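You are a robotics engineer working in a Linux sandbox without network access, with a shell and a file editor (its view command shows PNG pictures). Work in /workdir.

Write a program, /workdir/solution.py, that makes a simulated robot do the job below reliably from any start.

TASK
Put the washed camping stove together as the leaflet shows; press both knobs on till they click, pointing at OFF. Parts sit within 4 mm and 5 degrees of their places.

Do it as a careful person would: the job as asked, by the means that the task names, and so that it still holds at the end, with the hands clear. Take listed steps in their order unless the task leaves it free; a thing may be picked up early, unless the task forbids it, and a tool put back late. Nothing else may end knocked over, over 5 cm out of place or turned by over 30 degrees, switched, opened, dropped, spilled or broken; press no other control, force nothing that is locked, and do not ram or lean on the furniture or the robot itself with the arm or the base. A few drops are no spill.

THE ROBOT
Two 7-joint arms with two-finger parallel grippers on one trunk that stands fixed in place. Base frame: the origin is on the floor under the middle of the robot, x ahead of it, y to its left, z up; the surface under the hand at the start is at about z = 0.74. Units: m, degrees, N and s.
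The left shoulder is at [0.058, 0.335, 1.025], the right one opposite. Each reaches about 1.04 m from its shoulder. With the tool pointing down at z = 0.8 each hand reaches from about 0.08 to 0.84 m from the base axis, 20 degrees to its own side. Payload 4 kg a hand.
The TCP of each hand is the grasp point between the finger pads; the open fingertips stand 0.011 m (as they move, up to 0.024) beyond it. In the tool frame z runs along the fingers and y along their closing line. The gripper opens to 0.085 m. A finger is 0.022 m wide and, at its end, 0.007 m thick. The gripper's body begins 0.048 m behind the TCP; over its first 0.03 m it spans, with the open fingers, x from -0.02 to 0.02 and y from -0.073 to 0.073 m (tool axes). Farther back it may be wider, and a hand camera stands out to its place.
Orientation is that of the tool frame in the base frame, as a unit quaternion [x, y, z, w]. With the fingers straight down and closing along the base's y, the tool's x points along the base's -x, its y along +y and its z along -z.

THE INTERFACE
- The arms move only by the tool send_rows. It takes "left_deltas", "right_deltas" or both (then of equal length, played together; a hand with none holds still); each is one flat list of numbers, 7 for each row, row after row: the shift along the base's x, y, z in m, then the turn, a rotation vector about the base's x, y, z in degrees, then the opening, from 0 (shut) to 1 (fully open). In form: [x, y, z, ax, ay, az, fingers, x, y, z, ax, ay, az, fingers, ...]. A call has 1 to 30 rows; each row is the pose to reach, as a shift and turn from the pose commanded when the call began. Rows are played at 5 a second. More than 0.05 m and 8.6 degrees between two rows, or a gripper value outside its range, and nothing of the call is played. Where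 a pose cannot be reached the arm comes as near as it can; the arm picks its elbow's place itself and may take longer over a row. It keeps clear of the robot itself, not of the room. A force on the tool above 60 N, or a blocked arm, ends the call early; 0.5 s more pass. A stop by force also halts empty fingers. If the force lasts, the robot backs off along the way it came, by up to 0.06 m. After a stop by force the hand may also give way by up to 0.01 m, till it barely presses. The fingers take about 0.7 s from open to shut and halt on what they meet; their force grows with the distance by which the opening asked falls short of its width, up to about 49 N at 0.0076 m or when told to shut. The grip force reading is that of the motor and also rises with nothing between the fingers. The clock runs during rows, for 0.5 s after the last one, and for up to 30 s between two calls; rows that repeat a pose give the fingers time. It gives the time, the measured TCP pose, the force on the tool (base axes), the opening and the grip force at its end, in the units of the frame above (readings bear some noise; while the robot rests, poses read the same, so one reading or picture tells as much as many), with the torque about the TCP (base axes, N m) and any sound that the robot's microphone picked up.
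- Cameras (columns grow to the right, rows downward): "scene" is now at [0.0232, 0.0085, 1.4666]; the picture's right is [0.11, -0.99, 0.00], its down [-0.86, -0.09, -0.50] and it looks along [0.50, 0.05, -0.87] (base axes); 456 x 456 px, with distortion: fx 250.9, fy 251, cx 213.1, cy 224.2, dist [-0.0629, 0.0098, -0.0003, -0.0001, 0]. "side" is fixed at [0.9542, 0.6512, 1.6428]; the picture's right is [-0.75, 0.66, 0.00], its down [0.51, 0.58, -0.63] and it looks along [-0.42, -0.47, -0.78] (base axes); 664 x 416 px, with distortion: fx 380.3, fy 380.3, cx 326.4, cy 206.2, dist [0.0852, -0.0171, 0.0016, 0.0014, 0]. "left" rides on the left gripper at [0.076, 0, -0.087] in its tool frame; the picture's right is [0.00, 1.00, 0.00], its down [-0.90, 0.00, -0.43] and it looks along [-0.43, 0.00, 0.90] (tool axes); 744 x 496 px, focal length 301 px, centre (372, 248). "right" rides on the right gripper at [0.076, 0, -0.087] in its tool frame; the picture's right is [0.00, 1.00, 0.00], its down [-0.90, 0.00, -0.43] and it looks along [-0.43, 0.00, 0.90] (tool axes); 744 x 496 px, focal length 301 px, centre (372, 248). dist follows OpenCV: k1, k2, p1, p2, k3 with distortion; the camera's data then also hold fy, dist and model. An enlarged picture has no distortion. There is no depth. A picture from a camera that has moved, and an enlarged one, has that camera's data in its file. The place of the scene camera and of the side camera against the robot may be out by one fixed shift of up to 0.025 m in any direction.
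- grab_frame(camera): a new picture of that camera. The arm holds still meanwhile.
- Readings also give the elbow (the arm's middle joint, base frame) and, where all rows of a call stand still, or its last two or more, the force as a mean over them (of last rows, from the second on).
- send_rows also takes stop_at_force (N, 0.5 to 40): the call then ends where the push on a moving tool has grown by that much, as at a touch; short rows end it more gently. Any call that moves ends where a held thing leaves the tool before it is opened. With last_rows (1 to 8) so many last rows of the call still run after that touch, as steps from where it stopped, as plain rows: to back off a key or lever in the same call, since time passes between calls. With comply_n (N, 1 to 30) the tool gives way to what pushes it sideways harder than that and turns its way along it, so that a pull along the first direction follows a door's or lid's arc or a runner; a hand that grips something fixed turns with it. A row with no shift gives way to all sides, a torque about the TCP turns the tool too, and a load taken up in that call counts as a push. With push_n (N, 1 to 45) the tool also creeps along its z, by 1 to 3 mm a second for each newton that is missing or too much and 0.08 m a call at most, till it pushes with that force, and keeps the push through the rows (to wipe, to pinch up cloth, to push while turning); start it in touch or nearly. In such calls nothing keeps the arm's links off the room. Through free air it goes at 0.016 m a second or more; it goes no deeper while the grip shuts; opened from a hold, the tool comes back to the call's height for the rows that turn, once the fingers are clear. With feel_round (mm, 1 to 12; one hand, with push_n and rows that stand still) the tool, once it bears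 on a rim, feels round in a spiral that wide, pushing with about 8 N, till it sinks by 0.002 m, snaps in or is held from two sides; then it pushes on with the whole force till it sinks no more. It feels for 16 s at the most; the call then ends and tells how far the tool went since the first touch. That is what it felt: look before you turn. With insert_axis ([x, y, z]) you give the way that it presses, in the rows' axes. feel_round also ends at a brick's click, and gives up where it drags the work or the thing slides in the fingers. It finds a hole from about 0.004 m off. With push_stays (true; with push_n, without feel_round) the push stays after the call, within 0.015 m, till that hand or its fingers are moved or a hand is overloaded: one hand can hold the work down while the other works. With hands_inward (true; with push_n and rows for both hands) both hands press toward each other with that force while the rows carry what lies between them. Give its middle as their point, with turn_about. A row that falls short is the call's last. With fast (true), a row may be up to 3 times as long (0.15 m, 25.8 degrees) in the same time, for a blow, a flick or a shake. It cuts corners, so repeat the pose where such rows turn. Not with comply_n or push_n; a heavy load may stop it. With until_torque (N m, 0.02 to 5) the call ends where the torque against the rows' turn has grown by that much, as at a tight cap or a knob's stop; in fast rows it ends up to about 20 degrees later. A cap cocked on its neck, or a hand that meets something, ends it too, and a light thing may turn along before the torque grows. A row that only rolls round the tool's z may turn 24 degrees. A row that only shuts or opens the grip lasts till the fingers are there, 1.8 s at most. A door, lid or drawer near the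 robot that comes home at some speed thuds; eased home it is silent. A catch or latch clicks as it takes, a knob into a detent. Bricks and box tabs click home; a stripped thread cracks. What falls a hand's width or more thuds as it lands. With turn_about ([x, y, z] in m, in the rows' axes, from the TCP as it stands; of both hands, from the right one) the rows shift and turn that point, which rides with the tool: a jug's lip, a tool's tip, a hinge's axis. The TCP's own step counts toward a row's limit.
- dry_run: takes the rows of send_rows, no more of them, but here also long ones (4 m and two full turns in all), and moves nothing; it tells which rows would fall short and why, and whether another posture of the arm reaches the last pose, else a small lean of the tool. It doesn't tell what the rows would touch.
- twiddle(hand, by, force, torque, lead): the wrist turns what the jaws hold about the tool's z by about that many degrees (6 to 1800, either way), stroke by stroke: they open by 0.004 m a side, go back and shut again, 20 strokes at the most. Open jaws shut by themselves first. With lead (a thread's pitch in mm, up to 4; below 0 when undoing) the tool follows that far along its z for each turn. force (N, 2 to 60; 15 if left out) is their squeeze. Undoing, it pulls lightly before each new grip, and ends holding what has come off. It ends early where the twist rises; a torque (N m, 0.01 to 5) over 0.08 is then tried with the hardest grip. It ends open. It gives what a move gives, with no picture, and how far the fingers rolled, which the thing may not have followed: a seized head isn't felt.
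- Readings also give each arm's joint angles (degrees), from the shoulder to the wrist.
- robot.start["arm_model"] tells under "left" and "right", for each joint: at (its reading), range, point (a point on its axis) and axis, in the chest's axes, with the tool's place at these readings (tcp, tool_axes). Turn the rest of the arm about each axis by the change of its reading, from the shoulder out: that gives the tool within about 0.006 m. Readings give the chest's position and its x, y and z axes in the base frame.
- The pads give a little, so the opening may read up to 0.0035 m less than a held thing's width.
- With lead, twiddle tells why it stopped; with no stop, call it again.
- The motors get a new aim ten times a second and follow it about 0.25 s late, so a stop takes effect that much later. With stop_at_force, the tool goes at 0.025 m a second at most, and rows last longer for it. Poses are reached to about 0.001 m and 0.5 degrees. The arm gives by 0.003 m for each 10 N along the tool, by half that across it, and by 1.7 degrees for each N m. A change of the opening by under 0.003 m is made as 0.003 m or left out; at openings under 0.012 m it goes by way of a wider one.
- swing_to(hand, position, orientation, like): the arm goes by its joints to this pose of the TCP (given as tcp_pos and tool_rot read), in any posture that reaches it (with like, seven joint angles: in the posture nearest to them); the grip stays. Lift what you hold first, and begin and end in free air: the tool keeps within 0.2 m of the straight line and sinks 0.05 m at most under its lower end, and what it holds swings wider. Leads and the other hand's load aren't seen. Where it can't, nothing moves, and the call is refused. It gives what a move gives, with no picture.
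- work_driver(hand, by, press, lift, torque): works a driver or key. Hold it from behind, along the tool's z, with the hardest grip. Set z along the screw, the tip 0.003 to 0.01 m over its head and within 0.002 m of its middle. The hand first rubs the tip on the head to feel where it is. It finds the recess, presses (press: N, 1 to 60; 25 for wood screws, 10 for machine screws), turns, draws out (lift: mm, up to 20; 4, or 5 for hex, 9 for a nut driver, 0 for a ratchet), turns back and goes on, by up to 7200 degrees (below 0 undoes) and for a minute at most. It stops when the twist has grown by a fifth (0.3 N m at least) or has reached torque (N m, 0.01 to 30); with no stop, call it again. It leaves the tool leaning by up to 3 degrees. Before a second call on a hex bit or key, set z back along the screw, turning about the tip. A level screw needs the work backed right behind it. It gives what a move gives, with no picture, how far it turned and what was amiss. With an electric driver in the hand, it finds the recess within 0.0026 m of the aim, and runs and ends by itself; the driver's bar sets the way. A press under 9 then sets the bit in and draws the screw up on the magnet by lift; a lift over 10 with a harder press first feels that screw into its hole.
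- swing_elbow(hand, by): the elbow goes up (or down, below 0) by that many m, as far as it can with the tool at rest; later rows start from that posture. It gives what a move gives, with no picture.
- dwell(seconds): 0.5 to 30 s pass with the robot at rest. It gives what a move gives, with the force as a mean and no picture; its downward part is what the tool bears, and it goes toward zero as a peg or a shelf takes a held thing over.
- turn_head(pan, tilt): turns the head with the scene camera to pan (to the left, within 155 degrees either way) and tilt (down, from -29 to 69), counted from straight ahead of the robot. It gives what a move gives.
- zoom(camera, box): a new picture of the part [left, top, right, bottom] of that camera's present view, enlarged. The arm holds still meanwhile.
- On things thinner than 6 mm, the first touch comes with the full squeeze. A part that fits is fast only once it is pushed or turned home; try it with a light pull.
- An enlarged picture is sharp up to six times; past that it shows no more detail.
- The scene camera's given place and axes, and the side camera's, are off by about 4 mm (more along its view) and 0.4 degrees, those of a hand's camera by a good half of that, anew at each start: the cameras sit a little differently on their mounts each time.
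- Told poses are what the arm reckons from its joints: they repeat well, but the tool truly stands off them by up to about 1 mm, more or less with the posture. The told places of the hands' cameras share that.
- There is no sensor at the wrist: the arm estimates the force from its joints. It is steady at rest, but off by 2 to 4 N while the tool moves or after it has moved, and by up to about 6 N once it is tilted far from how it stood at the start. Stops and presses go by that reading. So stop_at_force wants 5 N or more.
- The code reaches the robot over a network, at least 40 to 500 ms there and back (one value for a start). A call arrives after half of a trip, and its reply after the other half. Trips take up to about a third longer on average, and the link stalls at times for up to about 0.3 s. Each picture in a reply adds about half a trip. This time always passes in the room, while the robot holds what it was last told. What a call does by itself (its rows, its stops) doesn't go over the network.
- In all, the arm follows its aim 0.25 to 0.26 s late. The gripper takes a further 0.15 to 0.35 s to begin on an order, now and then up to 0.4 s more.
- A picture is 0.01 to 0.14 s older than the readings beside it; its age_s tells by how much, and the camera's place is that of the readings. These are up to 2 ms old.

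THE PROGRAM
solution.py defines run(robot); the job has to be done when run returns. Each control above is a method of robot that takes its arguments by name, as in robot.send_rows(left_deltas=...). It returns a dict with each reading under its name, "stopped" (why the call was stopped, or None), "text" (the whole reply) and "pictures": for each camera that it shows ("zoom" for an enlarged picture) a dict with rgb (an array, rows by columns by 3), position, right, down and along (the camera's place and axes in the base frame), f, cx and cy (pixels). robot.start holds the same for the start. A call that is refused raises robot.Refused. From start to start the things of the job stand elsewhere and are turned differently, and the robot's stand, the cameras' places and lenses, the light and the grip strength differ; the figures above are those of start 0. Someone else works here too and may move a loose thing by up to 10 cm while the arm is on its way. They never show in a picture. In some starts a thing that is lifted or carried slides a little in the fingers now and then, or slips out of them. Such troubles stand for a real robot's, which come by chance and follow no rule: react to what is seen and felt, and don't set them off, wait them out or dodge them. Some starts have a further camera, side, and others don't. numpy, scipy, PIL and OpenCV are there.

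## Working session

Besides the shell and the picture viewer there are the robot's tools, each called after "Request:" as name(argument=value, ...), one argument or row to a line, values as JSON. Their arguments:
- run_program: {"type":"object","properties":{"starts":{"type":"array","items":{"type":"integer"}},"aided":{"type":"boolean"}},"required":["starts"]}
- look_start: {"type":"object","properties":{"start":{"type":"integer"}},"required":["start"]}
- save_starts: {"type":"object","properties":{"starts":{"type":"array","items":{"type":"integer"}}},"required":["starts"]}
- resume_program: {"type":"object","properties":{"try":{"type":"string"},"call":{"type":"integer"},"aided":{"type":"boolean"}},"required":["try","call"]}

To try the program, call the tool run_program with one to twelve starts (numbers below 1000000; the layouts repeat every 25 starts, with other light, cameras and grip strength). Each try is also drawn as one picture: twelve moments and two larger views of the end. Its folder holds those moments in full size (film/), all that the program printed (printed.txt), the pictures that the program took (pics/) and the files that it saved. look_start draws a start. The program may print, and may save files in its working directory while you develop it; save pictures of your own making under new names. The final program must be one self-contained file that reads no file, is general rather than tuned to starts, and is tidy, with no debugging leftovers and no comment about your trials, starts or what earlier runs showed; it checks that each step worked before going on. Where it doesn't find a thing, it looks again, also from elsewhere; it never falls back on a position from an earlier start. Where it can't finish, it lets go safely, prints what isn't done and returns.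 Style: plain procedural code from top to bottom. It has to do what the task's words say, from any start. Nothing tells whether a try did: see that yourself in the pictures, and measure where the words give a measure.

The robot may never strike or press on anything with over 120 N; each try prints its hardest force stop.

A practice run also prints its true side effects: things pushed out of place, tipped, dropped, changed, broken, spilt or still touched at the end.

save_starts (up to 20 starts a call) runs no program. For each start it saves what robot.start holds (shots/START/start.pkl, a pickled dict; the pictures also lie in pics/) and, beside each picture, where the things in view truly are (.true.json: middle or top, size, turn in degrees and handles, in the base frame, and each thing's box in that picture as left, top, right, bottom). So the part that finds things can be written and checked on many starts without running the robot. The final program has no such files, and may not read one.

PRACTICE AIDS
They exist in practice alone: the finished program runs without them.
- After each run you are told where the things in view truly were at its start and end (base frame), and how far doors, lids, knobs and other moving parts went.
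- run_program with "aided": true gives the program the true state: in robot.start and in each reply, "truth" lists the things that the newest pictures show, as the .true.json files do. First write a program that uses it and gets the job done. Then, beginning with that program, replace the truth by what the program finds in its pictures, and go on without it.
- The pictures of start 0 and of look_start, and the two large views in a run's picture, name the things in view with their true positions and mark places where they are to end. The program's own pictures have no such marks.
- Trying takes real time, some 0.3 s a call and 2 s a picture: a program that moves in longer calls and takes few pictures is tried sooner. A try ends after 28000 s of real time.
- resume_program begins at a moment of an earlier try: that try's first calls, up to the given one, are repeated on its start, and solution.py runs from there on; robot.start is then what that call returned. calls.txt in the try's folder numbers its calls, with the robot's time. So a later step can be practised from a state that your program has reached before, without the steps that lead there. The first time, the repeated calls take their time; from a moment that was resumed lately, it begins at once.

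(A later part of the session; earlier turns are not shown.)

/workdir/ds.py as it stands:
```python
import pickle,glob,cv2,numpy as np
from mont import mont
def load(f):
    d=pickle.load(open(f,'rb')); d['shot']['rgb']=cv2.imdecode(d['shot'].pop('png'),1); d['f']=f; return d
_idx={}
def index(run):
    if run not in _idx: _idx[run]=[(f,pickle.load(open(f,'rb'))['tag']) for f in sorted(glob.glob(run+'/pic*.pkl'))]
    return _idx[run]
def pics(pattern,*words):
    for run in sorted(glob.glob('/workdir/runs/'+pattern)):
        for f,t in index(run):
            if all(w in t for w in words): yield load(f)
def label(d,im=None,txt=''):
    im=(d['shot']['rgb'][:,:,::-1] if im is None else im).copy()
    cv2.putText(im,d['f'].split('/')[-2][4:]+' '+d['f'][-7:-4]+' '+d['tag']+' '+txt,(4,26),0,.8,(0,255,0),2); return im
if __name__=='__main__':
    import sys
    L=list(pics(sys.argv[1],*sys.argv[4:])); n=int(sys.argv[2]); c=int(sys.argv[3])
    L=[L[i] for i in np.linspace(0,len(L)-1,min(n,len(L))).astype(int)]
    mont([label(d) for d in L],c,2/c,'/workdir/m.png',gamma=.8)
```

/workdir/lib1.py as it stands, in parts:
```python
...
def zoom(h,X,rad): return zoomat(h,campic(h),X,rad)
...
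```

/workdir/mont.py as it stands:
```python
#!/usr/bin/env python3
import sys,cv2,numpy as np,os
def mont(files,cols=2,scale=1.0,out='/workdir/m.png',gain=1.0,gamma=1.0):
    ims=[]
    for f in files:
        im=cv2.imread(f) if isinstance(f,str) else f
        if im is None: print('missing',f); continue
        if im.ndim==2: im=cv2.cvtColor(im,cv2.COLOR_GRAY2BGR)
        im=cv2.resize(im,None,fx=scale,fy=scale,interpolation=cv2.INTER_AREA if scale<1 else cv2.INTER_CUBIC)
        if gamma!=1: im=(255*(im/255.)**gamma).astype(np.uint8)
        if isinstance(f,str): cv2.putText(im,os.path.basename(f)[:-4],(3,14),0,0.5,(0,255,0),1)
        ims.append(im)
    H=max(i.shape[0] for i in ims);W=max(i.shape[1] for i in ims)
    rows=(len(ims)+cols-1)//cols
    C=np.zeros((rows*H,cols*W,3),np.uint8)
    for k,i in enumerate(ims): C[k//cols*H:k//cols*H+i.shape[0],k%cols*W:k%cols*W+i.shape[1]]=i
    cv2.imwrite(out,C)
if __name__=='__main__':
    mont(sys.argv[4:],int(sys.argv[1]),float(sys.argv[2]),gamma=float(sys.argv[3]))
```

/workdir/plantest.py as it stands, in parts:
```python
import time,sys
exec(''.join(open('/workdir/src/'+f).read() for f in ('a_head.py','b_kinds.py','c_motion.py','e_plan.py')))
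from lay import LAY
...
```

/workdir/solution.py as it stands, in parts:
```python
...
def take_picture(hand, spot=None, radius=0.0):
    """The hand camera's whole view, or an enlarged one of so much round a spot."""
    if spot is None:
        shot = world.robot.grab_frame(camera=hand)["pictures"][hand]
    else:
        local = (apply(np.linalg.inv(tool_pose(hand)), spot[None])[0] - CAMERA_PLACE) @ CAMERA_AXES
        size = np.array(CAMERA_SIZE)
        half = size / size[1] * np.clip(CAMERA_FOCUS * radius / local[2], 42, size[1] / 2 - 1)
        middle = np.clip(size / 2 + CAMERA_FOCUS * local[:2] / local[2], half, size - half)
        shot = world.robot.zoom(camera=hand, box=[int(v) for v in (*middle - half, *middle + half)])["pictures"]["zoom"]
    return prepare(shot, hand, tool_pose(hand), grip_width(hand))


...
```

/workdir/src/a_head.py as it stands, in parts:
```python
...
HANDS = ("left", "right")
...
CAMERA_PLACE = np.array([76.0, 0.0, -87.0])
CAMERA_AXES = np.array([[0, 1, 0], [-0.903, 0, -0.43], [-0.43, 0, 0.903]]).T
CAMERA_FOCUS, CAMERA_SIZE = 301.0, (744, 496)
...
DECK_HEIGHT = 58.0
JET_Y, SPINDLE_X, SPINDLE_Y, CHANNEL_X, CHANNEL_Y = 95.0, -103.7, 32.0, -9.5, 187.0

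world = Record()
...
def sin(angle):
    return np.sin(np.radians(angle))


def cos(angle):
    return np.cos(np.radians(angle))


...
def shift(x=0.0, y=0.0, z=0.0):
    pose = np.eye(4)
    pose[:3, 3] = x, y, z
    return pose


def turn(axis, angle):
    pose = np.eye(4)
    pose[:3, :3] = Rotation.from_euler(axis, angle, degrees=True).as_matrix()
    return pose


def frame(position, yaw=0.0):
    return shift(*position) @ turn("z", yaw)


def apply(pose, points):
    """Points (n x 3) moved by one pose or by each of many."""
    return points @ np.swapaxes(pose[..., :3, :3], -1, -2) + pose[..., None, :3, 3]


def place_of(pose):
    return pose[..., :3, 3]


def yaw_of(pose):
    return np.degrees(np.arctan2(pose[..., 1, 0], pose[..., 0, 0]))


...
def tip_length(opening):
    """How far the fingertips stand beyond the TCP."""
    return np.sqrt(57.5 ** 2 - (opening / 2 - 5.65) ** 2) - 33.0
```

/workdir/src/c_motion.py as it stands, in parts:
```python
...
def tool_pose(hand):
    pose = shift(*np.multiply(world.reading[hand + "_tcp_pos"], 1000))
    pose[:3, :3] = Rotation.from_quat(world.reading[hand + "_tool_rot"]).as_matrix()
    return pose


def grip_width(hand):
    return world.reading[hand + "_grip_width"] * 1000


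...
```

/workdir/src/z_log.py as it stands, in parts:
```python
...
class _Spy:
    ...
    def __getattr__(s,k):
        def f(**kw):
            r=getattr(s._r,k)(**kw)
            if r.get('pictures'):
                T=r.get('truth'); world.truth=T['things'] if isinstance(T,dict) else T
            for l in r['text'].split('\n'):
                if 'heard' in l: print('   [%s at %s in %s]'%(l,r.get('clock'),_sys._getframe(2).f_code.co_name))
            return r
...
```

View /workdir/m.png

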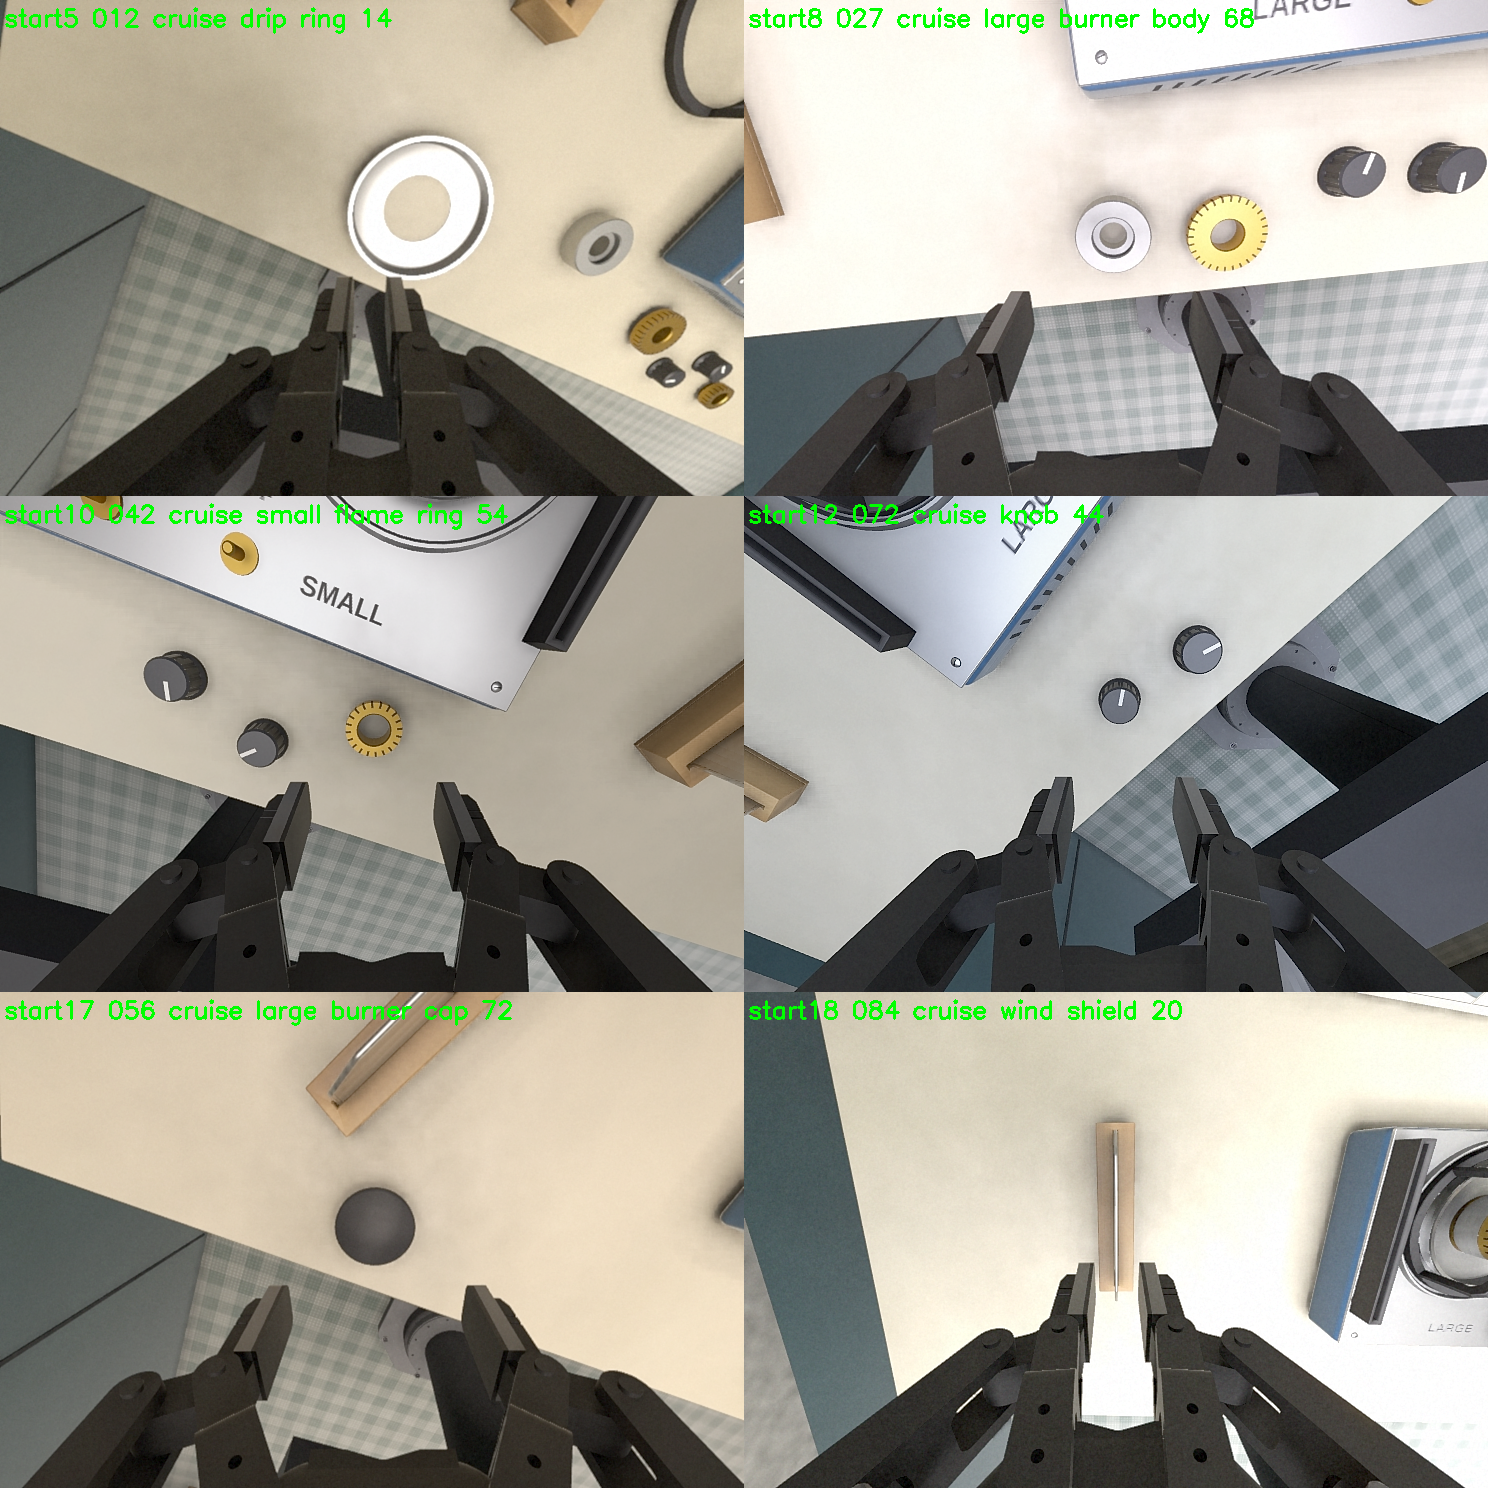

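```bash
cd /workdir; cat > /tmp/a.py <<'E'
import sys; sys.path.insert(0,'/workdir')
from ds import *
np.set_printoptions(suppress=True,precision=2,linewidth=200)
def proj(s,P):
    d=P-s['position']; z=d@s['along']; return np.c_[s['cx']+s['f']*(d@s['right'])/z,s['cy']+s['f']*(d@s['down'])/z]
R={'drip ring':(42,2),'large burner body':(23,20),'small burner body':(17.5,20),'large flame ring':(19,16),'small flame ring':(15.5,16),'large burner cap':(15,14),'small burner cap':(10,14),'stove knob':(9,21),'pan support':(64,6),'shield stand':(11,30)}
import collections
S=collections.defaultdict(list)
for d in pics('01[34]_*','survey'):
    s=d['shot']; I=np.log(cv2.GaussianBlur(s['rgb'].astype(np.float32),(0,0),.7)+12)
    g=np.stack(np.meshgrid(np.arange(.45,.9,.01),np.arange(-.6,.6,.01),[.74]),-1).reshape(-1,3); u=proj(s,g); ok=(u[:,0]>0)&(u[:,0]<743)&(u[:,1]>0)&(u[:,1]<270)
    T=np.median(I[u[ok,1].astype(int),u[ok,0].astype(int)],0)
    if d['f'][-7:-4] in('002','003'): print(d['f'][-20:],np.exp(T)-12)
    def feat(u):
        c=np.median(I[u[:,1].astype(int),u[:,0].astype(int)],0)-T; return [c.mean(),c[0]-c[2],c[1]-(c[0]+c[2])/2]
    for t in d['truth']:
        if t['name'] in R:
            r,z=R[t['name']]; a=np.arange(24)*np.pi/12
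            P=np.c_[t['centre'][0]+r/1e3*np.cos(a),t['centre'][1]+r/1e3*np.sin(a),np.full(24,.74+z/1e3)]; u=proj(s,P)
            if u.min()>2 and u[:,0].max()<742 and u[:,1].max()<270 and (np.array(t['centre'])-s['position'])@s['along']/np.linalg.norm(np.array(t['centre'])-s['position'])>.75: S[t['name']].append(feat(u))
    for y in (-.6,-.5,.5,.6):
      for x in (.45,.6,.8):
        u=proj(s,np.array([[x,y,.74]]))
        if u.min()>2 and u[:,0].max()<742 and u[:,1].max()<270: S['table'].append(feat(u))
for k,v in S.items(): 
    v=np.array(v); print(k,len(v)); 
    for j in range(3): print('    ',np.percentile(v[:,j],[0,5,50,95,100]))
E
python3 /tmp/a.py
```

```text
13_start1/pic002.pkl [162.15 151.54 145.58]
13_start1/pic003.pkl [168.19 161.04 155.74]
13_start2/pic002.pkl [172.27 158.82 147.73]
13_start2/pic003.pkl [187.16 169.57 154.41]
4_start10/pic002.pkl [146.12 137.9  122.26]
4_start10/pic003.pkl [158.46 149.3  134.72]
4_start12/pic002.pkl [159.79 161.28 159.13]
4_start12/pic003.pkl [155.97 151.36 148.43]
4_start14/pic002.pkl [181.14 157.7  133.84]
4_start14/pic003.pkl [141.34 131.07 120.85]
4_start15/pic002.pkl [136.93 127.89 112.27]
4_start15/pic003.pkl [168.46 149.98 129.46]
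4_start17/pic002.pkl [189.47 170.56 144.31]
4_start17/pic003.pkl [158.39 145.27 126.42]
4_start18/pic002.pkl [248.99 239.87 218.48]
4_start18/pic003.pkl [213.68 198.97 176.75]
4_start19/pic002.pkl [206.21 190.99 166.44]
4_start19/pic003.pkl [223.26 202.48 179.73]
14_start3/pic002.pkl [176.53 161.58 144.69]
14_start3/pic003.pkl [156.98 140.69 124.36]
14_start5/pic002.pkl [162.58 148.81 120.56]
14_start5/pic003.pkl [157.14 141.96 118.1 ]
14_start8/pic002.pkl [218.38 203.07 191.73]
14_start8/pic003.pkl [190.19 180.01 170.61]
drip ring 35
     [-0.37 -0.04  0.29  0.46  0.46]
     [-0.25 -0.21 -0.14 -0.05 -0.03]
     [-0.04 -0.04 -0.02  0.    0.01]
large burner body 14
     [0.02 0.02 0.2  0.33 0.4 ]
     [-0.24 -0.2  -0.13 -0.06 -0.04]
     [-0.03 -0.03 -0.02  0.    0.  ]
large flame ring 16
     [-0.59 -0.55 -0.18  0.06  0.07]
     [0.33 0.48 0.84 0.97 0.97]
     [0.19 0.22 0.28 0.34 0.39]
small flame ring 14
     [-0.56 -0.51 -0.16  0.05  0.05]
     [0.23 0.28 0.7  0.84 0.85]
     [0.1  0.13 0.22 0.25 0.26]
stove knob 37
     [-0.95 -0.91 -0.7  -0.48 -0.4 ]
     [-0.18 -0.17 -0.15 -0.1  -0.03]
     [-0.05 -0.05 -0.04 -0.03 -0.03]
shield stand 34
     [-0.72 -0.66 -0.57 -0.4  -0.32]
     [0.22 0.23 0.29 0.34 0.35]
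     [-0.01 -0.    0.02  0.04  0.05]
table 240
     [-1.39 -0.82 -0.02  0.13  0.24]
     [-0.32 -0.15  0.02  0.15  0.53]
     [-0.03 -0.    0.01  0.03  0.06]
small burner body 15
     [-0.34 -0.29  0.    0.24  0.3 ]
     [-0.13 -0.13 -0.09 -0.03 -0.01]
     [-0.03 -0.03 -0.02  0.    0.01]
small burner cap 18
     [-1.25 -1.17 -0.96 -0.8  -0.78]
     [-0.18 -0.18 -0.15 -0.13 -0.13]
     [-0.05 -0.05 -0.04 -0.03 -0.03]
large burner cap 17
     [-1.24 -1.23 -1.09 -0.98 -0.94]
     [-0.17 -0.17 -0.14 -0.11 -0.05]
     [-0.06 -0.06 -0.04 -0.03 -0.03]
pan support 29
     [-1.34 -1.14 -0.93 -0.34 -0.25]
     [-0.15 -0.15 -0.1  -0.04 -0.  ]
     [-0.05 -0.05 -0.03 -0.01  0.  ]
```

```bash
cd /workdir; cat > /tmp/a.py <<'E'
import sys; sys.path.insert(0,'/workdir')
from ds import *
L=[]
for r in ('014_start5','014_start8','014_start18'):
  for i,d in enumerate(pics(r,'calib')):
    if i<3: L.append(label(d))
mont(L,3,.66,gamma=.8)
E
python3 /tmp/a.py
```

```text
(no output)
```

View /workdir/m.png

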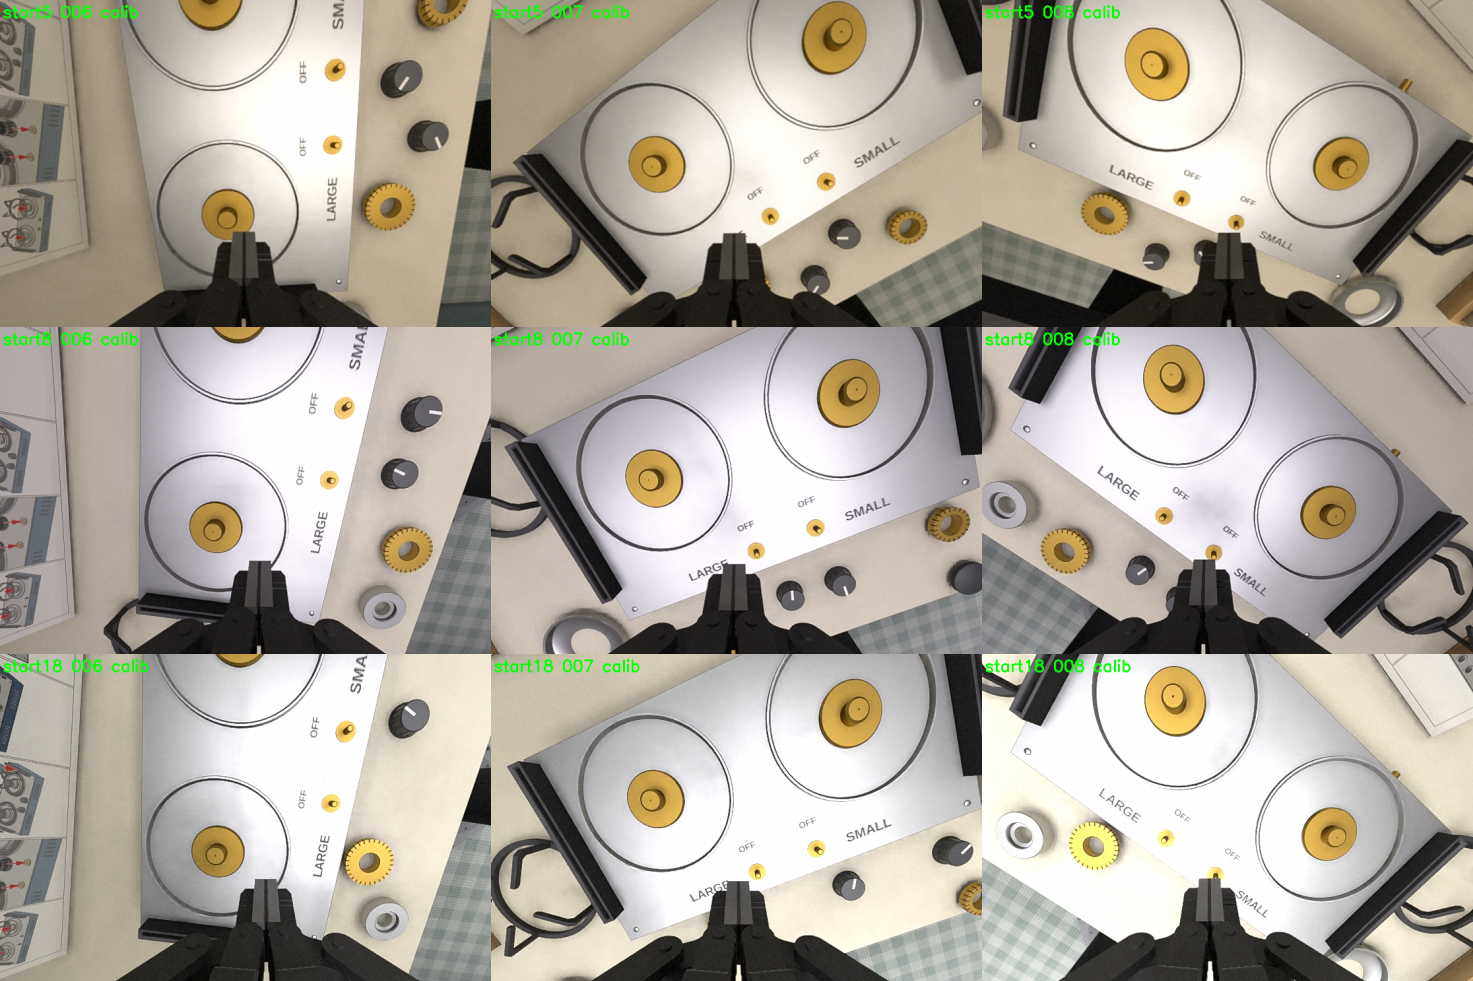

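```bash
cd /workdir/src; python3 - <<'E'
s=open('a_head.py').read()
s=s.replace("95.0, -103.7, 32.0, -9.5, 187.0","95.0, -103.7, 32.0, -10.0, 186.0")
s=s.replace('''def apply(pose, points):''','''def motion(step):
    """The pose made by a shift and a rotation vector."""
    pose = shift(*step[:3])
    pose[:3, :3] = Rotation.from_rotvec(step[3:], degrees=True).as_matrix()
    return pose


def unit(vectors):
    return vectors / np.linalg.norm(vectors, axis=-1, keepdims=True)


def apply(pose, points):''')
open('a_head.py','w').write(s)
E
cat > b_kinds.py <<'E'
# ---------------------------------------------------------------- what the things look like

UP, DOWN, OUT, IN = (0, 1), (0, -1), (1, 0), (-1, 0)
DARK, WARM, PLAIN = range(3)


def circle(radius, z, face, count=48):
    """A round edge, seen where the face (outward, upward) is turned to the camera.

    Each row holds a point, the edge's direction there and the face's normal.
    """
    angle = (np.arange(count) + 0.5) * 360 / count
    out, up = np.c_[cos(angle), sin(angle), 0 * angle], np.array([0, 0, 1])
    return np.stack([radius * out + z * up, np.cross(up, out), face[0] * out + face[1] * up], axis=1)


def line(start, end, face, count=12):
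    start, end = np.array(start, float), np.array(end, float)
    return np.array([[start + (i + 0.5) / count * (end - start), unit(end - start), face] for i in range(count)])


def drum(radius, bottom, top, count=48):
    """The outline of an upright cylinder."""
    return np.vstack([circle(radius, top, IN, count), circle(radius, bottom, OUT, count)])


def moved(pose, edges):
    edges = edges @ pose[:3, :3].T
    edges[:, 0] += place_of(pose)
    return edges


def make_shape(edges, paint, spots):
    """The edges of a thing, and some spots on it that have the given paint."""
    return Record(edges=np.vstack(edges), paint=paint, spots=np.vstack(spots)[:, 0])


def drip_shape():
    return make_shape([circle(57, 14, UP, 72), circle(53.5, 14, UP, 72), circle(28, 1.2, UP)],
                      PLAIN, [circle(36, 2, UP, 12)])


def body_shape(radius):
    return make_shape([circle(radius - 1, 20, UP), circle(radius, 0, OUT), circle(15.9, 20, UP), circle(10.4, 13.5, UP, 24)],
                      PLAIN, [circle(radius / 2 + 7.5, 20, UP, 12)])


def flame_shape(radius):
    return make_shape([drum(radius, 6, 16), circle(12.85, 16, UP, 36)], WARM, [circle(radius / 2 + 5, 16, UP, 12)])


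def cap_shape(radius):
    return make_shape([drum(radius, 6, 12, 64)], DARK, [circle(radius - 5, 12, UP, 9), circle(6, 15, UP, 3)])


def knob_shape():
    return make_shape([circle(14.05, 21, UP), circle(18, 0, OUT)], DARK, [circle(10, 21, UP, 12)])


def pan_ring():
    return [drum(68.5, 0, 5.5, 96), circle(60.2, 5.5, OUT, 96), circle(60.2, 0, IN, 96)]


def pan_shape():
    arm = np.vstack([line((25, y, 55.5), (64, y, 55.5), (0, -y, 0.3), 10) for y in (-2.2, 2.2)])
    spins = [turn("z", angle) for angle in range(0, 360, 90)]
    return make_shape(pan_ring() + [moved(spin, arm) for spin in spins], DARK,
                      [circle(64.3, 3, UP, 12)] + [moved(spin, line((26, 0, 54), (64, 0, 54), (0, 0, 1), 4)) for spin in spins])


def block(length, width, bottom, top, count):
    """The outline of an upright box, given by its half length and half width."""
    edges = []
    for side in (1, -1):
        for z, way in ((top, -side), (bottom, side)):
            edges += [line((-length, width * side, z), (length, width * side, z), (0, way, 0), count),
                      line((length * side, -width, z), (length * side, width, z), (way, 0, 0), count // 2)]
    return np.vstack(edges)


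def stand_shape():
    return make_shape([block(84, 18, -4, 26, 20)], WARM, [line((-80, y, 26), (80, y, 26), (0, 0, 1), 6) for y in (-11, 11)])


def jet_edges():
    return np.vstack([drum(25.5, 0, 5, 64), circle(8, 18, UP, 24)])


def spindle_edges():
    return drum(9, 0, 2, 24)


def stove_shape():
    jets = [shift(0, JET_Y * side) for side in (1, -1)]
    spindles = [shift(SPINDLE_X, SPINDLE_Y * side) for side in (1, -1)]
    return make_shape([moved(jet, jet_edges()) for jet in jets] + [moved(spindle, spindle_edges()) for spindle in spindles],
                      WARM, [moved(jet, circle(17, 5, UP, 8)) for jet in jets])


def make_kind(name, shape, radius, height, width, holds, seat, entry, gap=6, symmetry=10, grip_step=10, back=55):
    return Record(**locals())


STOVE = stove_shape()
DRIP = make_kind("drip ring", drip_shape(), 57, 14, 4, [(0, 52.8, 7, -9), (0, -52.8, 7, 9)], 0, 14, gap=5, back=0)
BODIES = [make_kind(size + " burner body", body_shape(r), r, 20, 2 * r, [(0, 0, 6, 0)], 5, 13) for size, r in (("large", 28), ("small", 20))]
FLAMES = [make_kind(size + " flame ring", flame_shape(r), r, 16, 2 * r, [(0, 0, 6.5, 0)], 19, 6) for size, r in (("large", 29), ("small", 21))]
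CAPS = [make_kind(size + " burner cap", cap_shape(r), r, 15, 2 * r, [(0, 0, 6, 0)], 29, 6) for size, r in (("large", 30), ("small", 22))]
PAN = make_kind("pan support", pan_shape(), 68.5, 56, 4.5, [(-50, 0, 38, 0)], 0, 15, gap=8, symmetry=90, grip_step=90, back=0)
KNOB = make_kind("knob", knob_shape(), 18, 21, 31.5, [(0, 0, 6, 0)], 3, 11, symmetry=360, back=35)
SHIELD = make_kind("wind shield", stand_shape(), 75, 85, 3, [(0, 0, 63, 0)], 0, 24, gap=8, symmetry=180, grip_step=180, back=0)


E
cat > d_pic.py <<'E'
# ---------------------------------------------------------------- pictures

def take_picture(hand, spot=None, radius=0.0):
    """The hand camera's whole view, or an enlarged one of so much round a spot."""
    if spot is None:
        shot = world.robot.grab_frame(camera=hand)["pictures"][hand]
    else:
        local = (apply(np.linalg.inv(tool_pose(hand)), spot[None])[0] - CAMERA_PLACE) @ CAMERA_AXES
        size = np.array(CAMERA_SIZE)
        half = size / size[1] * np.clip(CAMERA_FOCUS * radius / local[2], 42, size[1] / 2 - 1)
        middle = np.clip(size / 2 + CAMERA_FOCUS * local[:2] / local[2], half, size - half)
        shot = world.robot.zoom(camera=hand, box=[int(v) for v in (*middle - half, *middle + half)])["pictures"]["zoom"]
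    return prepare(shot, hand, tool_pose(hand), grip_width(hand))


def prepare(shot, hand, tool, opening):
    told = np.eye(4)
    told[:3] = np.c_[shot["right"], shot["down"], shot["along"], np.multiply(shot["position"], 1000)]
    picture = Record(hand=hand, tool=tool, told=told, focus=shot["f"], centre=np.array([shot["cx"], shot["cy"]]),
                     colour=np.log(cv2.GaussianBlur(shot["rgb"].astype(np.float32), (0, 0), 0.8) + 15), layers={})
    picture.free = np.ones(picture.colour.shape[:2], np.float32)
    half, tip = opening / 2, tip_length(opening)
    for side in (1, -1):
        for piece in ([(12.5, half - 1, half + 9, tip + 1), (12.5, half - 1, half + 9, tip - 38)],
                      [(12.5, half, half + 12, tip - 7), (15, half, half + 16, tip - 14), (16, half, half + 20, tip - 38)],
                      [(20, half - 1, half + 16, tip - 36), (16, half, half + 36, tip - 42), (20, 0, 70 + half / 4, -75)]):
            hide(picture, apply(tool, np.array([(x * a, y * side, z) for x, *ys, z in piece for y in ys for a in (1, -1)])))
    return picture


def hide(picture, points):
    """Leave out of the picture what lies behind these points."""
    cv2.fillConvexPoly(picture.free, cv2.convexHull(np.rint(project(picture, points)).astype(np.int32)), 0)


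def camera_of(picture):
    return picture.told @ world.mount[picture.hand]


def project(picture, points):
    return to_pixels(picture, apply(np.linalg.inv(camera_of(picture)), points))


def to_pixels(picture, local):
    return picture.centre - 0.5 + picture.focus * local[..., :2] / np.maximum(local[..., 2:], 10)


def pixel_size(picture, points):
    """How many millimetres a pixel covers at these points."""
    return np.maximum((points - place_of(camera_of(picture))) @ camera_of(picture)[:3, 2], 10) / picture.focus


def sample(image, pixels):
    return cv2.remap(image, pixels.astype(np.float32), None, cv2.INTER_LINEAR)


def layers_of(picture, shrink):
    """The picture made smaller, as layers: where it is free, the doubled direction of its edges, and its paints."""
    if shrink not in picture.layers:
        colour, free = (cv2.resize(image, None, fx=1 / shrink, fy=1 / shrink, interpolation=cv2.INTER_AREA)
                        for image in (picture.colour, picture.free))
        smooth = cv2.GaussianBlur(colour, (0, 0), 0.8) if shrink > 1 else colour
        slope = (cv2.Sobel(smooth, -1, 1, 0) + 1j * cv2.Sobel(smooth, -1, 0, 1)) / 8
        edges = (slope ** 2).mean(axis=2) / ((np.abs(slope) ** 2).mean(axis=2) + 0.014 ** 2)
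        bright = colour.mean(axis=2)
        bright -= np.percentile(bright[free > 0.5], 70) if (free > 0.5).any() else 0
        warm = np.clip((colour[..., 0] - colour[..., 2] - world.table_tint[picture.hand] - 0.1) / 0.1, 0, 1)
        dark = np.clip((-0.3 - bright) / 0.25, 0, 1) * (1 - warm)
        layers = np.dstack([np.ones_like(free), edges.real, edges.imag, dark, warm, 1 - dark - warm])
        picture.layers[shrink] = np.pad(layers * (free > 0.99)[..., None], ((1, 1), (1, 1), (0, 0)))
    return picture.layers[shrink]


# ---------------------------------------------------------------- matching shapes to pictures

def agreement(shape, pictures, poses, grain, stride=1):
    """For each pose, how well the shape's edges and paint show in the pictures: about 1 at best, about 0 by chance."""
    points, ways, faces = np.moveaxis(shape.edges[::stride], 1, 0)
    sums = np.zeros((5, len(poses)))
    for picture in pictures:
        views = np.linalg.inv(camera_of(picture)) @ poses
        middles = place_of(views)
        margin = np.abs(points).max() * picture.focus / np.maximum(middles[:, 2:], 10)
        near = (np.abs(to_pixels(picture, middles) - np.divide(CAMERA_SIZE, 2)) < np.divide(CAMERA_SIZE, 2) + margin).all(axis=1)
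        if not near.any():
            continue
        views = views[near].astype(np.float32)
        shrink = int(np.clip(round(0.6 * grain * picture.focus / max(np.median(middles[near, 2]), 10)), 1, 12))
        layers = layers_of(picture, shrink)

        def read(pixels):
            cells = np.clip((pixels + 0.5) / shrink + 1, 0, np.subtract(layers.shape[1::-1], 1)).astype(int)
            return layers[cells[..., 1], cells[..., 0]]

        eyes = -np.einsum("kij,ki->kj", views[:, :3, :3], place_of(views))
        facing = eyes @ faces.T > (points * faces).sum(axis=1)
        pixels = to_pixels(picture, apply(views, points))
        way = (to_pixels(picture, apply(views, points + ways)) - pixels) @ (1, 1j) + 1e-9
        way = (way / np.abs(way)) ** 2
        found, spots = read(pixels) * facing[..., None], read(to_pixels(picture, apply(views, shape.spots[::stride])))
        sums[:4, near] += [-(found[..., 1] * way.real + found[..., 2] * way.imag).sum(axis=1), found[..., 0].sum(axis=1),
                           spots[..., 3 + shape.paint].sum(axis=1), spots[..., 0].sum(axis=1)]
    edges = sums[0] / np.maximum(sums[1], 0.3 * len(points))
    return edges * (0.25 + 0.75 * (sums[2] + 0.5) / (sums[3] + 1))


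def edge_offsets(picture, edges, reach):
    """The visible edge points, the ways across them, how far along these the picture has its edge, and how clearly."""
    eye = place_of(camera_of(picture))
    points, ways, _ = np.moveaxis(edges[((eye - edges[:, 0]) * edges[:, 2]).sum(axis=1) > 0], 1, 0)
    across = unit(np.cross(ways, points - eye))
    size = np.median(pixel_size(picture, points))
    reach = max(reach, 1.5 * size)
    count = int(np.ceil(reach / size)) + 2
    offsets = size * np.arange(-count, count + 1)
    pixels = project(picture, points[:, None] + offsets[:, None] * across[:, None])
    along = (project(picture, points + size * ways) - project(picture, points))[:, None]
    profile = sum(sample(picture.colour, pixels + step * along) for step in (-1.5, 0, 1.5)) / 3
    slope = np.sqrt(((profile[:, 2:] - profile[:, :-2]) ** 2).mean(axis=2)) / 2
    before, middle, after = slope[:, :-2], slope[:, 1:-1], slope[:, 2:]
    merit = np.sqrt(middle) * np.exp(-(offsets[2:-2] / reach) ** 2) * ((middle >= before) & (middle > after))
    best = np.arange(len(points)), merit.argmax(axis=1)
    before, middle, after = before[best], middle[best], after[best]
    offset = offsets[2:-2][best[1]] + 0.5 * size * (before - after) / np.minimum(before - 2 * middle + after, -1e-6)
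    free = sample(picture.free, pixels[:, [count - 2, count + 2]]).min(axis=1) > 0.99
    trust = np.clip(middle / 0.02 - 0.3, 0, 1) * (merit[best] > 0)
    return points[free], across[free], np.clip(offset[free], -reach - size, reach + size), trust[free], size


def refine(shape, pictures, pose, spread, reach, prior=None, mount_spread=None):
    """The pose at which the shape's edges lie best on those of the pictures, and the share of them that do.

    The spread tells how far it may differ from the prior pose along and about its own axes.  With a mount spread, the
    place of the camera on the hand is corrected too.
    """
    prior = pose if prior is None else prior
    scale = np.r_[spread, np.zeros(6) if mount_spread is None else mount_spread]
    hand, share = pictures[0].hand, 0.0
    for narrowing in (1, 1, 0.7, 0.5, 0.4, 0.3, 0.25, 0.2):
        drift = np.r_[step_of(np.linalg.inv(prior) @ pose), step_of(world.mount[hand])] / np.maximum(scale, 1e-3)
        matrix, vector, hits = np.eye(12), -drift * (scale > 0), []
        for picture in pictures:
            points, across, offset, trust, size = edge_offsets(picture, moved(pose, shape.edges), reach * narrowing)
            rows = scale * np.c_[levers(pose, points, across), -levers(camera_of(picture), points, across)]
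            slack = max(reach * narrowing / 2, 0.7 * size)
            weight = trust / (1 + (offset / slack) ** 2) ** 2 / (0.4 ** 2 + size ** 2)
            matrix += rows.T @ (weight[:, None] * rows)
            vector += rows.T @ (weight * offset)
            hits += list((trust > 0.3) & (np.abs(offset) < 0.35 + size))
        step = scale * np.linalg.solve(matrix, vector)
        pose = pose @ motion(step[:6])
        world.mount[hand] = world.mount[hand] @ motion(step[6:])
        share = sum(hits) / max(len(hits), 0.25 * len(shape.edges))
    return pose, share


def step_of(pose):
    return np.r_[place_of(pose), Rotation.from_matrix(pose[:3, :3]).as_rotvec(degrees=True)]


def levers(pose, points, across):
    """How far the points go across for each millimetre and degree that the pose moves."""
    return np.c_[across @ pose[:3, :3], np.radians(np.cross(points - place_of(pose), across) @ pose[:3, :3])]


def poses_round(middle, reach, step, turns=(0,)):
    """A level grid of poses round the given one, each with these turns."""
    xs, ys = (step * np.arange(-(extent // step), extent // step + 1) for extent in np.broadcast_to(reach, 2))
    poses = np.tile(np.array([middle @ turn("z", angle) for angle in turns]), (len(xs), len(ys), 1, 1, 1))
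    poses[..., 0, 3] += xs[:, None, None]
    poses[..., 1, 3] += ys[:, None]
    return poses.reshape(-1, 4, 4)


def best_poses(shape, pictures, poses, grain, count=1, apart=20):
    """So many of the poses that agree best with the pictures, not close to each other."""
    if len(poses) > 4000:
        stride = max(len(shape.edges) // 30, 1)
        rough = np.concatenate([agreement(shape, pictures, poses[first:first + 20000], grain, stride)
                                for first in range(0, len(poses), 20000)])
        poses = poses[np.argsort(-rough)[:2000]]
    scores, chosen = agreement(shape, pictures, poses, grain), []
    while len(chosen) < count and scores.max() > -1:
        chosen.append(poses[scores.argmax()])
        scores[np.linalg.norm(place_of(poses) - place_of(chosen[-1]), axis=1) < apart] = -1
    return chosen


E
cd ..; cat > vt.py <<'E'
"""dev harness"""
import sys,os,time,pickle,glob
src=''.join(open('/workdir/src/'+f).read() for f in sorted(os.listdir('/workdir/src')) if f[0] in 'abcdef' and 'stub' not in f and f.endswith('.py'))
exec(compile(src,'all','exec'))
open('/tmp/all.py','w').write(src)
import ds
from mont import mont
np.set_printoptions(suppress=True,precision=2,linewidth=200)
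world.mount={h:np.eye(4) for h in HANDS}; world.table_tint={h:.15 for h in HANDS}; world.table=740.
RUNS=[r.split('/')[-1] for r in sorted(glob.glob('/workdir/runs/01[34]_*'))]
KINDS=[DRIP,*BODIES,*FLAMES,*CAPS,PAN,KNOB,SHIELD]
TN={'knob':'stove knob'}
def P(d):
    p=prepare(d['shot'],d['hand'],d['tool'],d['opening']); p.d=d; return p
def tpose(kind,t): return frame(np.array(t['centre'])*1e3-[0,0,kind.height/2],t['yaw']+(45 if kind is PAN else 90))
def trues(kind,d): return [tpose(kind,t) for t in d['truth'] if t['name']==TN.get(kind.name,kind.name)]
def true_stove(run):
    for d in ds.pics(run,'calib'):
        for t in d['truth']:
            if t['name']=='camping stove': return frame((t['centre'][0]*1e3+16,t['centre'][1]*1e3,798))
def overlay(p,items,txt='',mask=True,r=1.2):
    im=p.d['shot']['rgb'][:,:,::-1].copy(); im=(255*(im/255.)**.8).astype(np.uint8)
    if mask:
        cs,_=cv2.findContours((p.free<.5).astype(np.uint8),cv2.RETR_LIST,cv2.CHAIN_APPROX_SIMPLE); cv2.drawContours(im,cs,-1,(255,255,0),1)
    for shape,pose in items:
        e=moved(pose,shape.edges); e=e[((place_of(camera_of(p))-e[:,0])*e[:,2]).sum(1)>0]
        for u in project(p,e[:,0]):
            if np.all(np.abs(u)<5000): cv2.circle(im,(int(u[0]*16),int(u[1]*16)),int(r*16),(255,0,255),-1,cv2.LINE_AA,4)
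    return ds.label(p.d,im,txt)
def use(run):
    world.mount,world.table_tint,world.stoves=pickle.load(open('/workdir/cache/%s.pkl'%run,'rb'))
E
mkdir -p cache; cat > v1.py <<'E'
from vt import *
ims=[]
for run in RUNS:
    world.mount={h:np.eye(4) for h in HANDS}; S={}
    T=true_stove(run)
    for h in HANDS:
        sv=[P(d) for d in ds.pics(run,'survey') if d['hand']==h]
        g=place_of(poses_round(frame((680,0,740)),(200,550),12))
        v=[]
        for p in sv:
            u=project(p,g)[None]; c=sample(p.colour,u)[0][sample(p.free,u)[0]>.99]; v+=list(c[:,0]-c[:,2])
        world.table_tint[h]=np.percentile(v,60)
        L=[P(d) for d in ds.pics(run,'calib') if d['hand']==h]
        if len(L)<3: S[h]=T; continue
        t0=time.time()
        pose=best_poses(STOVE,sv,poses_round(frame((700,0,798)),(150,200),4,range(-8,9,2)),4)[0]
        pose,sh=refine(STOVE,sv,pose,(9,9,9,0,0,5),5)
        p0=pose; pose=frame((*pose[:2,3],798),yaw_of(pose))
        pose,sh=refine(STOVE,L,pose,(9,9,.3,0,0,5),10,mount_spread=(3,3,4,.3,.3,.3))
        pose,sh=refine(STOVE,L,pose,(9,9,.3,0,0,5),3,prior=frame((*pose[:2,3],798)),mount_spread=(3,3,4,.3,.3,.3))
        S[h]=pose
        print(run,h,'tint %.2f'%world.table_tint[h],'first',step_of(np.linalg.inv(T)@p0)[[0,1,2,5]],'stove',step_of(np.linalg.inv(T)@pose)[[0,1,2,5]],'mount',step_of(world.mount[h]),'%.2f'%sh,'%.1fs'%(time.time()-t0))
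        if h=='left' and len(ims)<4: ims.append(overlay(P(L[1].d),[(STOVE,pose)]))
    pickle.dump((world.mount,world.table_tint,S),open('cache/%s.pkl'%run,'wb'))
mont(ims,2,1)
E
python3 v1.py
```

```text
013_start1 left tint 0.11 first [ 0.43  1.35 -2.13  0.15] stove [ 0.15  1.46 -0.01  0.06] mount [-0.3   0.08 -1.76 -0.03 -0.01  0.04] 0.88 1.2s
013_start1 right tint 0.07 first [ 1.95 -2.63 -1.99 -0.65] stove [-0.01 -1.3  -0.03 -0.29] mount [-1.27 -0.44 -0.73  0.06 -0.1  -0.01] 0.83 1.1s
013_start2 left tint 0.15 first [  11.97 -191.76   -0.68    5.5 ] stove [  13.62 -184.42    0.03    8.71] mount [-3.01 -0.25  5.07  0.   -0.    0.04] 0.87 1.1s
013_start2 right tint 0.18 first [ 15.1  184.26   1.45  -7.97] stove [ 13.75 184.17   0.04  -8.47] mount [-1.47 -1.03  6.91  0.   -0.01 -0.04] 0.86 1.1s
014_start10 left tint 0.18 first [-0.52 -2.23 -0.52 -0.12] stove [-0.64 -0.23 -0.01 -0.24] mount [-1.02  0.94  2.83  0.09 -0.12 -0.04] 0.80 1.4s
014_start10 right tint 0.17 first [-0.31 -2.95 -3.54 -0.2 ] stove [ 1.26 -1.57  0.    0.1 ] mount [-0.07 -2.22 -0.45 -0.15 -0.14 -0.06] 0.89 1.2s
014_start12 left tint 0.01 first [-1.17 -4.93 -3.13 -0.21] stove [ 1.23 -1.85  0.01 -0.44] mount [-3.18 -1.48  0.7  -0.03  0.08  0.02] 0.92 1.2s
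014_start12 right tint 0.05 first [ 4.1  -1.72 -5.71 -0.32] stove [-0.   -0.66 -0.01 -0.13] mount [-2.04  2.   -1.65 -0.17 -0.12 -0.04] 0.89 1.4s
014_start14 left tint 0.28 first [ 2.07  1.39 -1.43  0.42] stove [ 1.46 -0.3  -0.   -0.25] mount [ 1.65 -0.19  0.33  0.12  0.03  0.08] 0.72 1.2s
014_start14 right tint 0.19 first [ 1.47  0.48  1.62 -0.04] stove [ 0.88 -0.2   0.    0.08] mount [ 1.48  1.2   1.31  0.17 -0.03 -0.01] 0.77 1.4s
014_start17 left tint 0.27 first [-0.95  0.07 -3.22  0.18] stove [-0.64  1.32  0.    0.07] mount [-2.34 -1.   -0.04  0.07  0.23 -0.02] 0.86 1.3s
014_start17 right tint 0.24 first [-2.05 -1.46 -5.97  0.04] stove [-1.05 -0.24 -0.01  0.15] mount [-1.26 -0.59 -2.09  0.3  -0.01  0.  ] 0.78 1.4s
014_start18 left tint 0.04 first [ 2.3   0.94 -4.86  0.21] stove [-1.02  1.03 -0.02 -0.02] mount [ 0.3   2.54 -2.85 -0.05 -0.06  0.06] 0.83 1.3s
014_start18 right tint 0.19 first [-0.35 -1.48  2.8  -0.12] stove [-0.74 -1.12  0.02  0.32] mount [-0.43  1.31  3.75  0.15  0.05 -0.  ] 0.82 1.3s
014_start19 left tint 0.20 first [ 1.96 -3.21  7.48 -0.44] stove [ 0.67  0.43  0.05 -0.47] mount [-4.04  1.83  9.05 -0.06  0.01 -0.06] 0.80 1.3s
014_start19 right tint 0.20 first [ 0.11 -2.51 10.63 -0.25] stove [-0.08  0.94  0.07  0.13] mount [-0.06 -0.75  9.57 -0.07 -0.28 -0.  ] 0.80 1.4s
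014_start3 left tint 0.19 first [-0.54  0.53  1.46  0.38] stove [ 0.25  0.32  0.01 -0.11] mount [-0.88 -1.04  0.68  0.01 -0.04 -0.01] 0.88 1.3s
014_start3 right tint 0.23 first [ 0.36 -1.69 -1.45 -0.18] stove [ 0.38 -0.57 -0.01 -0.01] mount [-1.62  0.44 -1.88  0.18  0.16  0.04] 0.89 1.2s
014_start5 left tint 0.27 first [ 1.5   0.74 -4.08  0.07] stove [ 1.09 -0.55  0.   -0.12] mount [ 1.43  1.36 -0.58  0.23  0.07 -0.01] 0.84 1.0s
014_start5 right tint 0.25 first [-0.35 -1.37 -1.3  -0.12] stove [ 0.62 -0.39  0.01  0.01] mount [ 0.19 -0.28  0.1  -0.06 -0.12 -0.04] 0.90 1.1s
014_start8 left tint 0.12 first [-3.73  1.49 -2.37  0.13] stove [-1.2  -0.88 -0.01 -0.11] mount [ 1.83 -1.67 -2.63  0.08 -0.01 -0.04] 0.91 1.1s
014_start8 right tint 0.10 first [-1.68 -2.9  -5.17 -0.31] stove [-0.13 -1.83 -0.01 -0.19] mount [-0.91 -1.   -1.3   0.12 -0.18 -0.06] 0.88 1.1s
```

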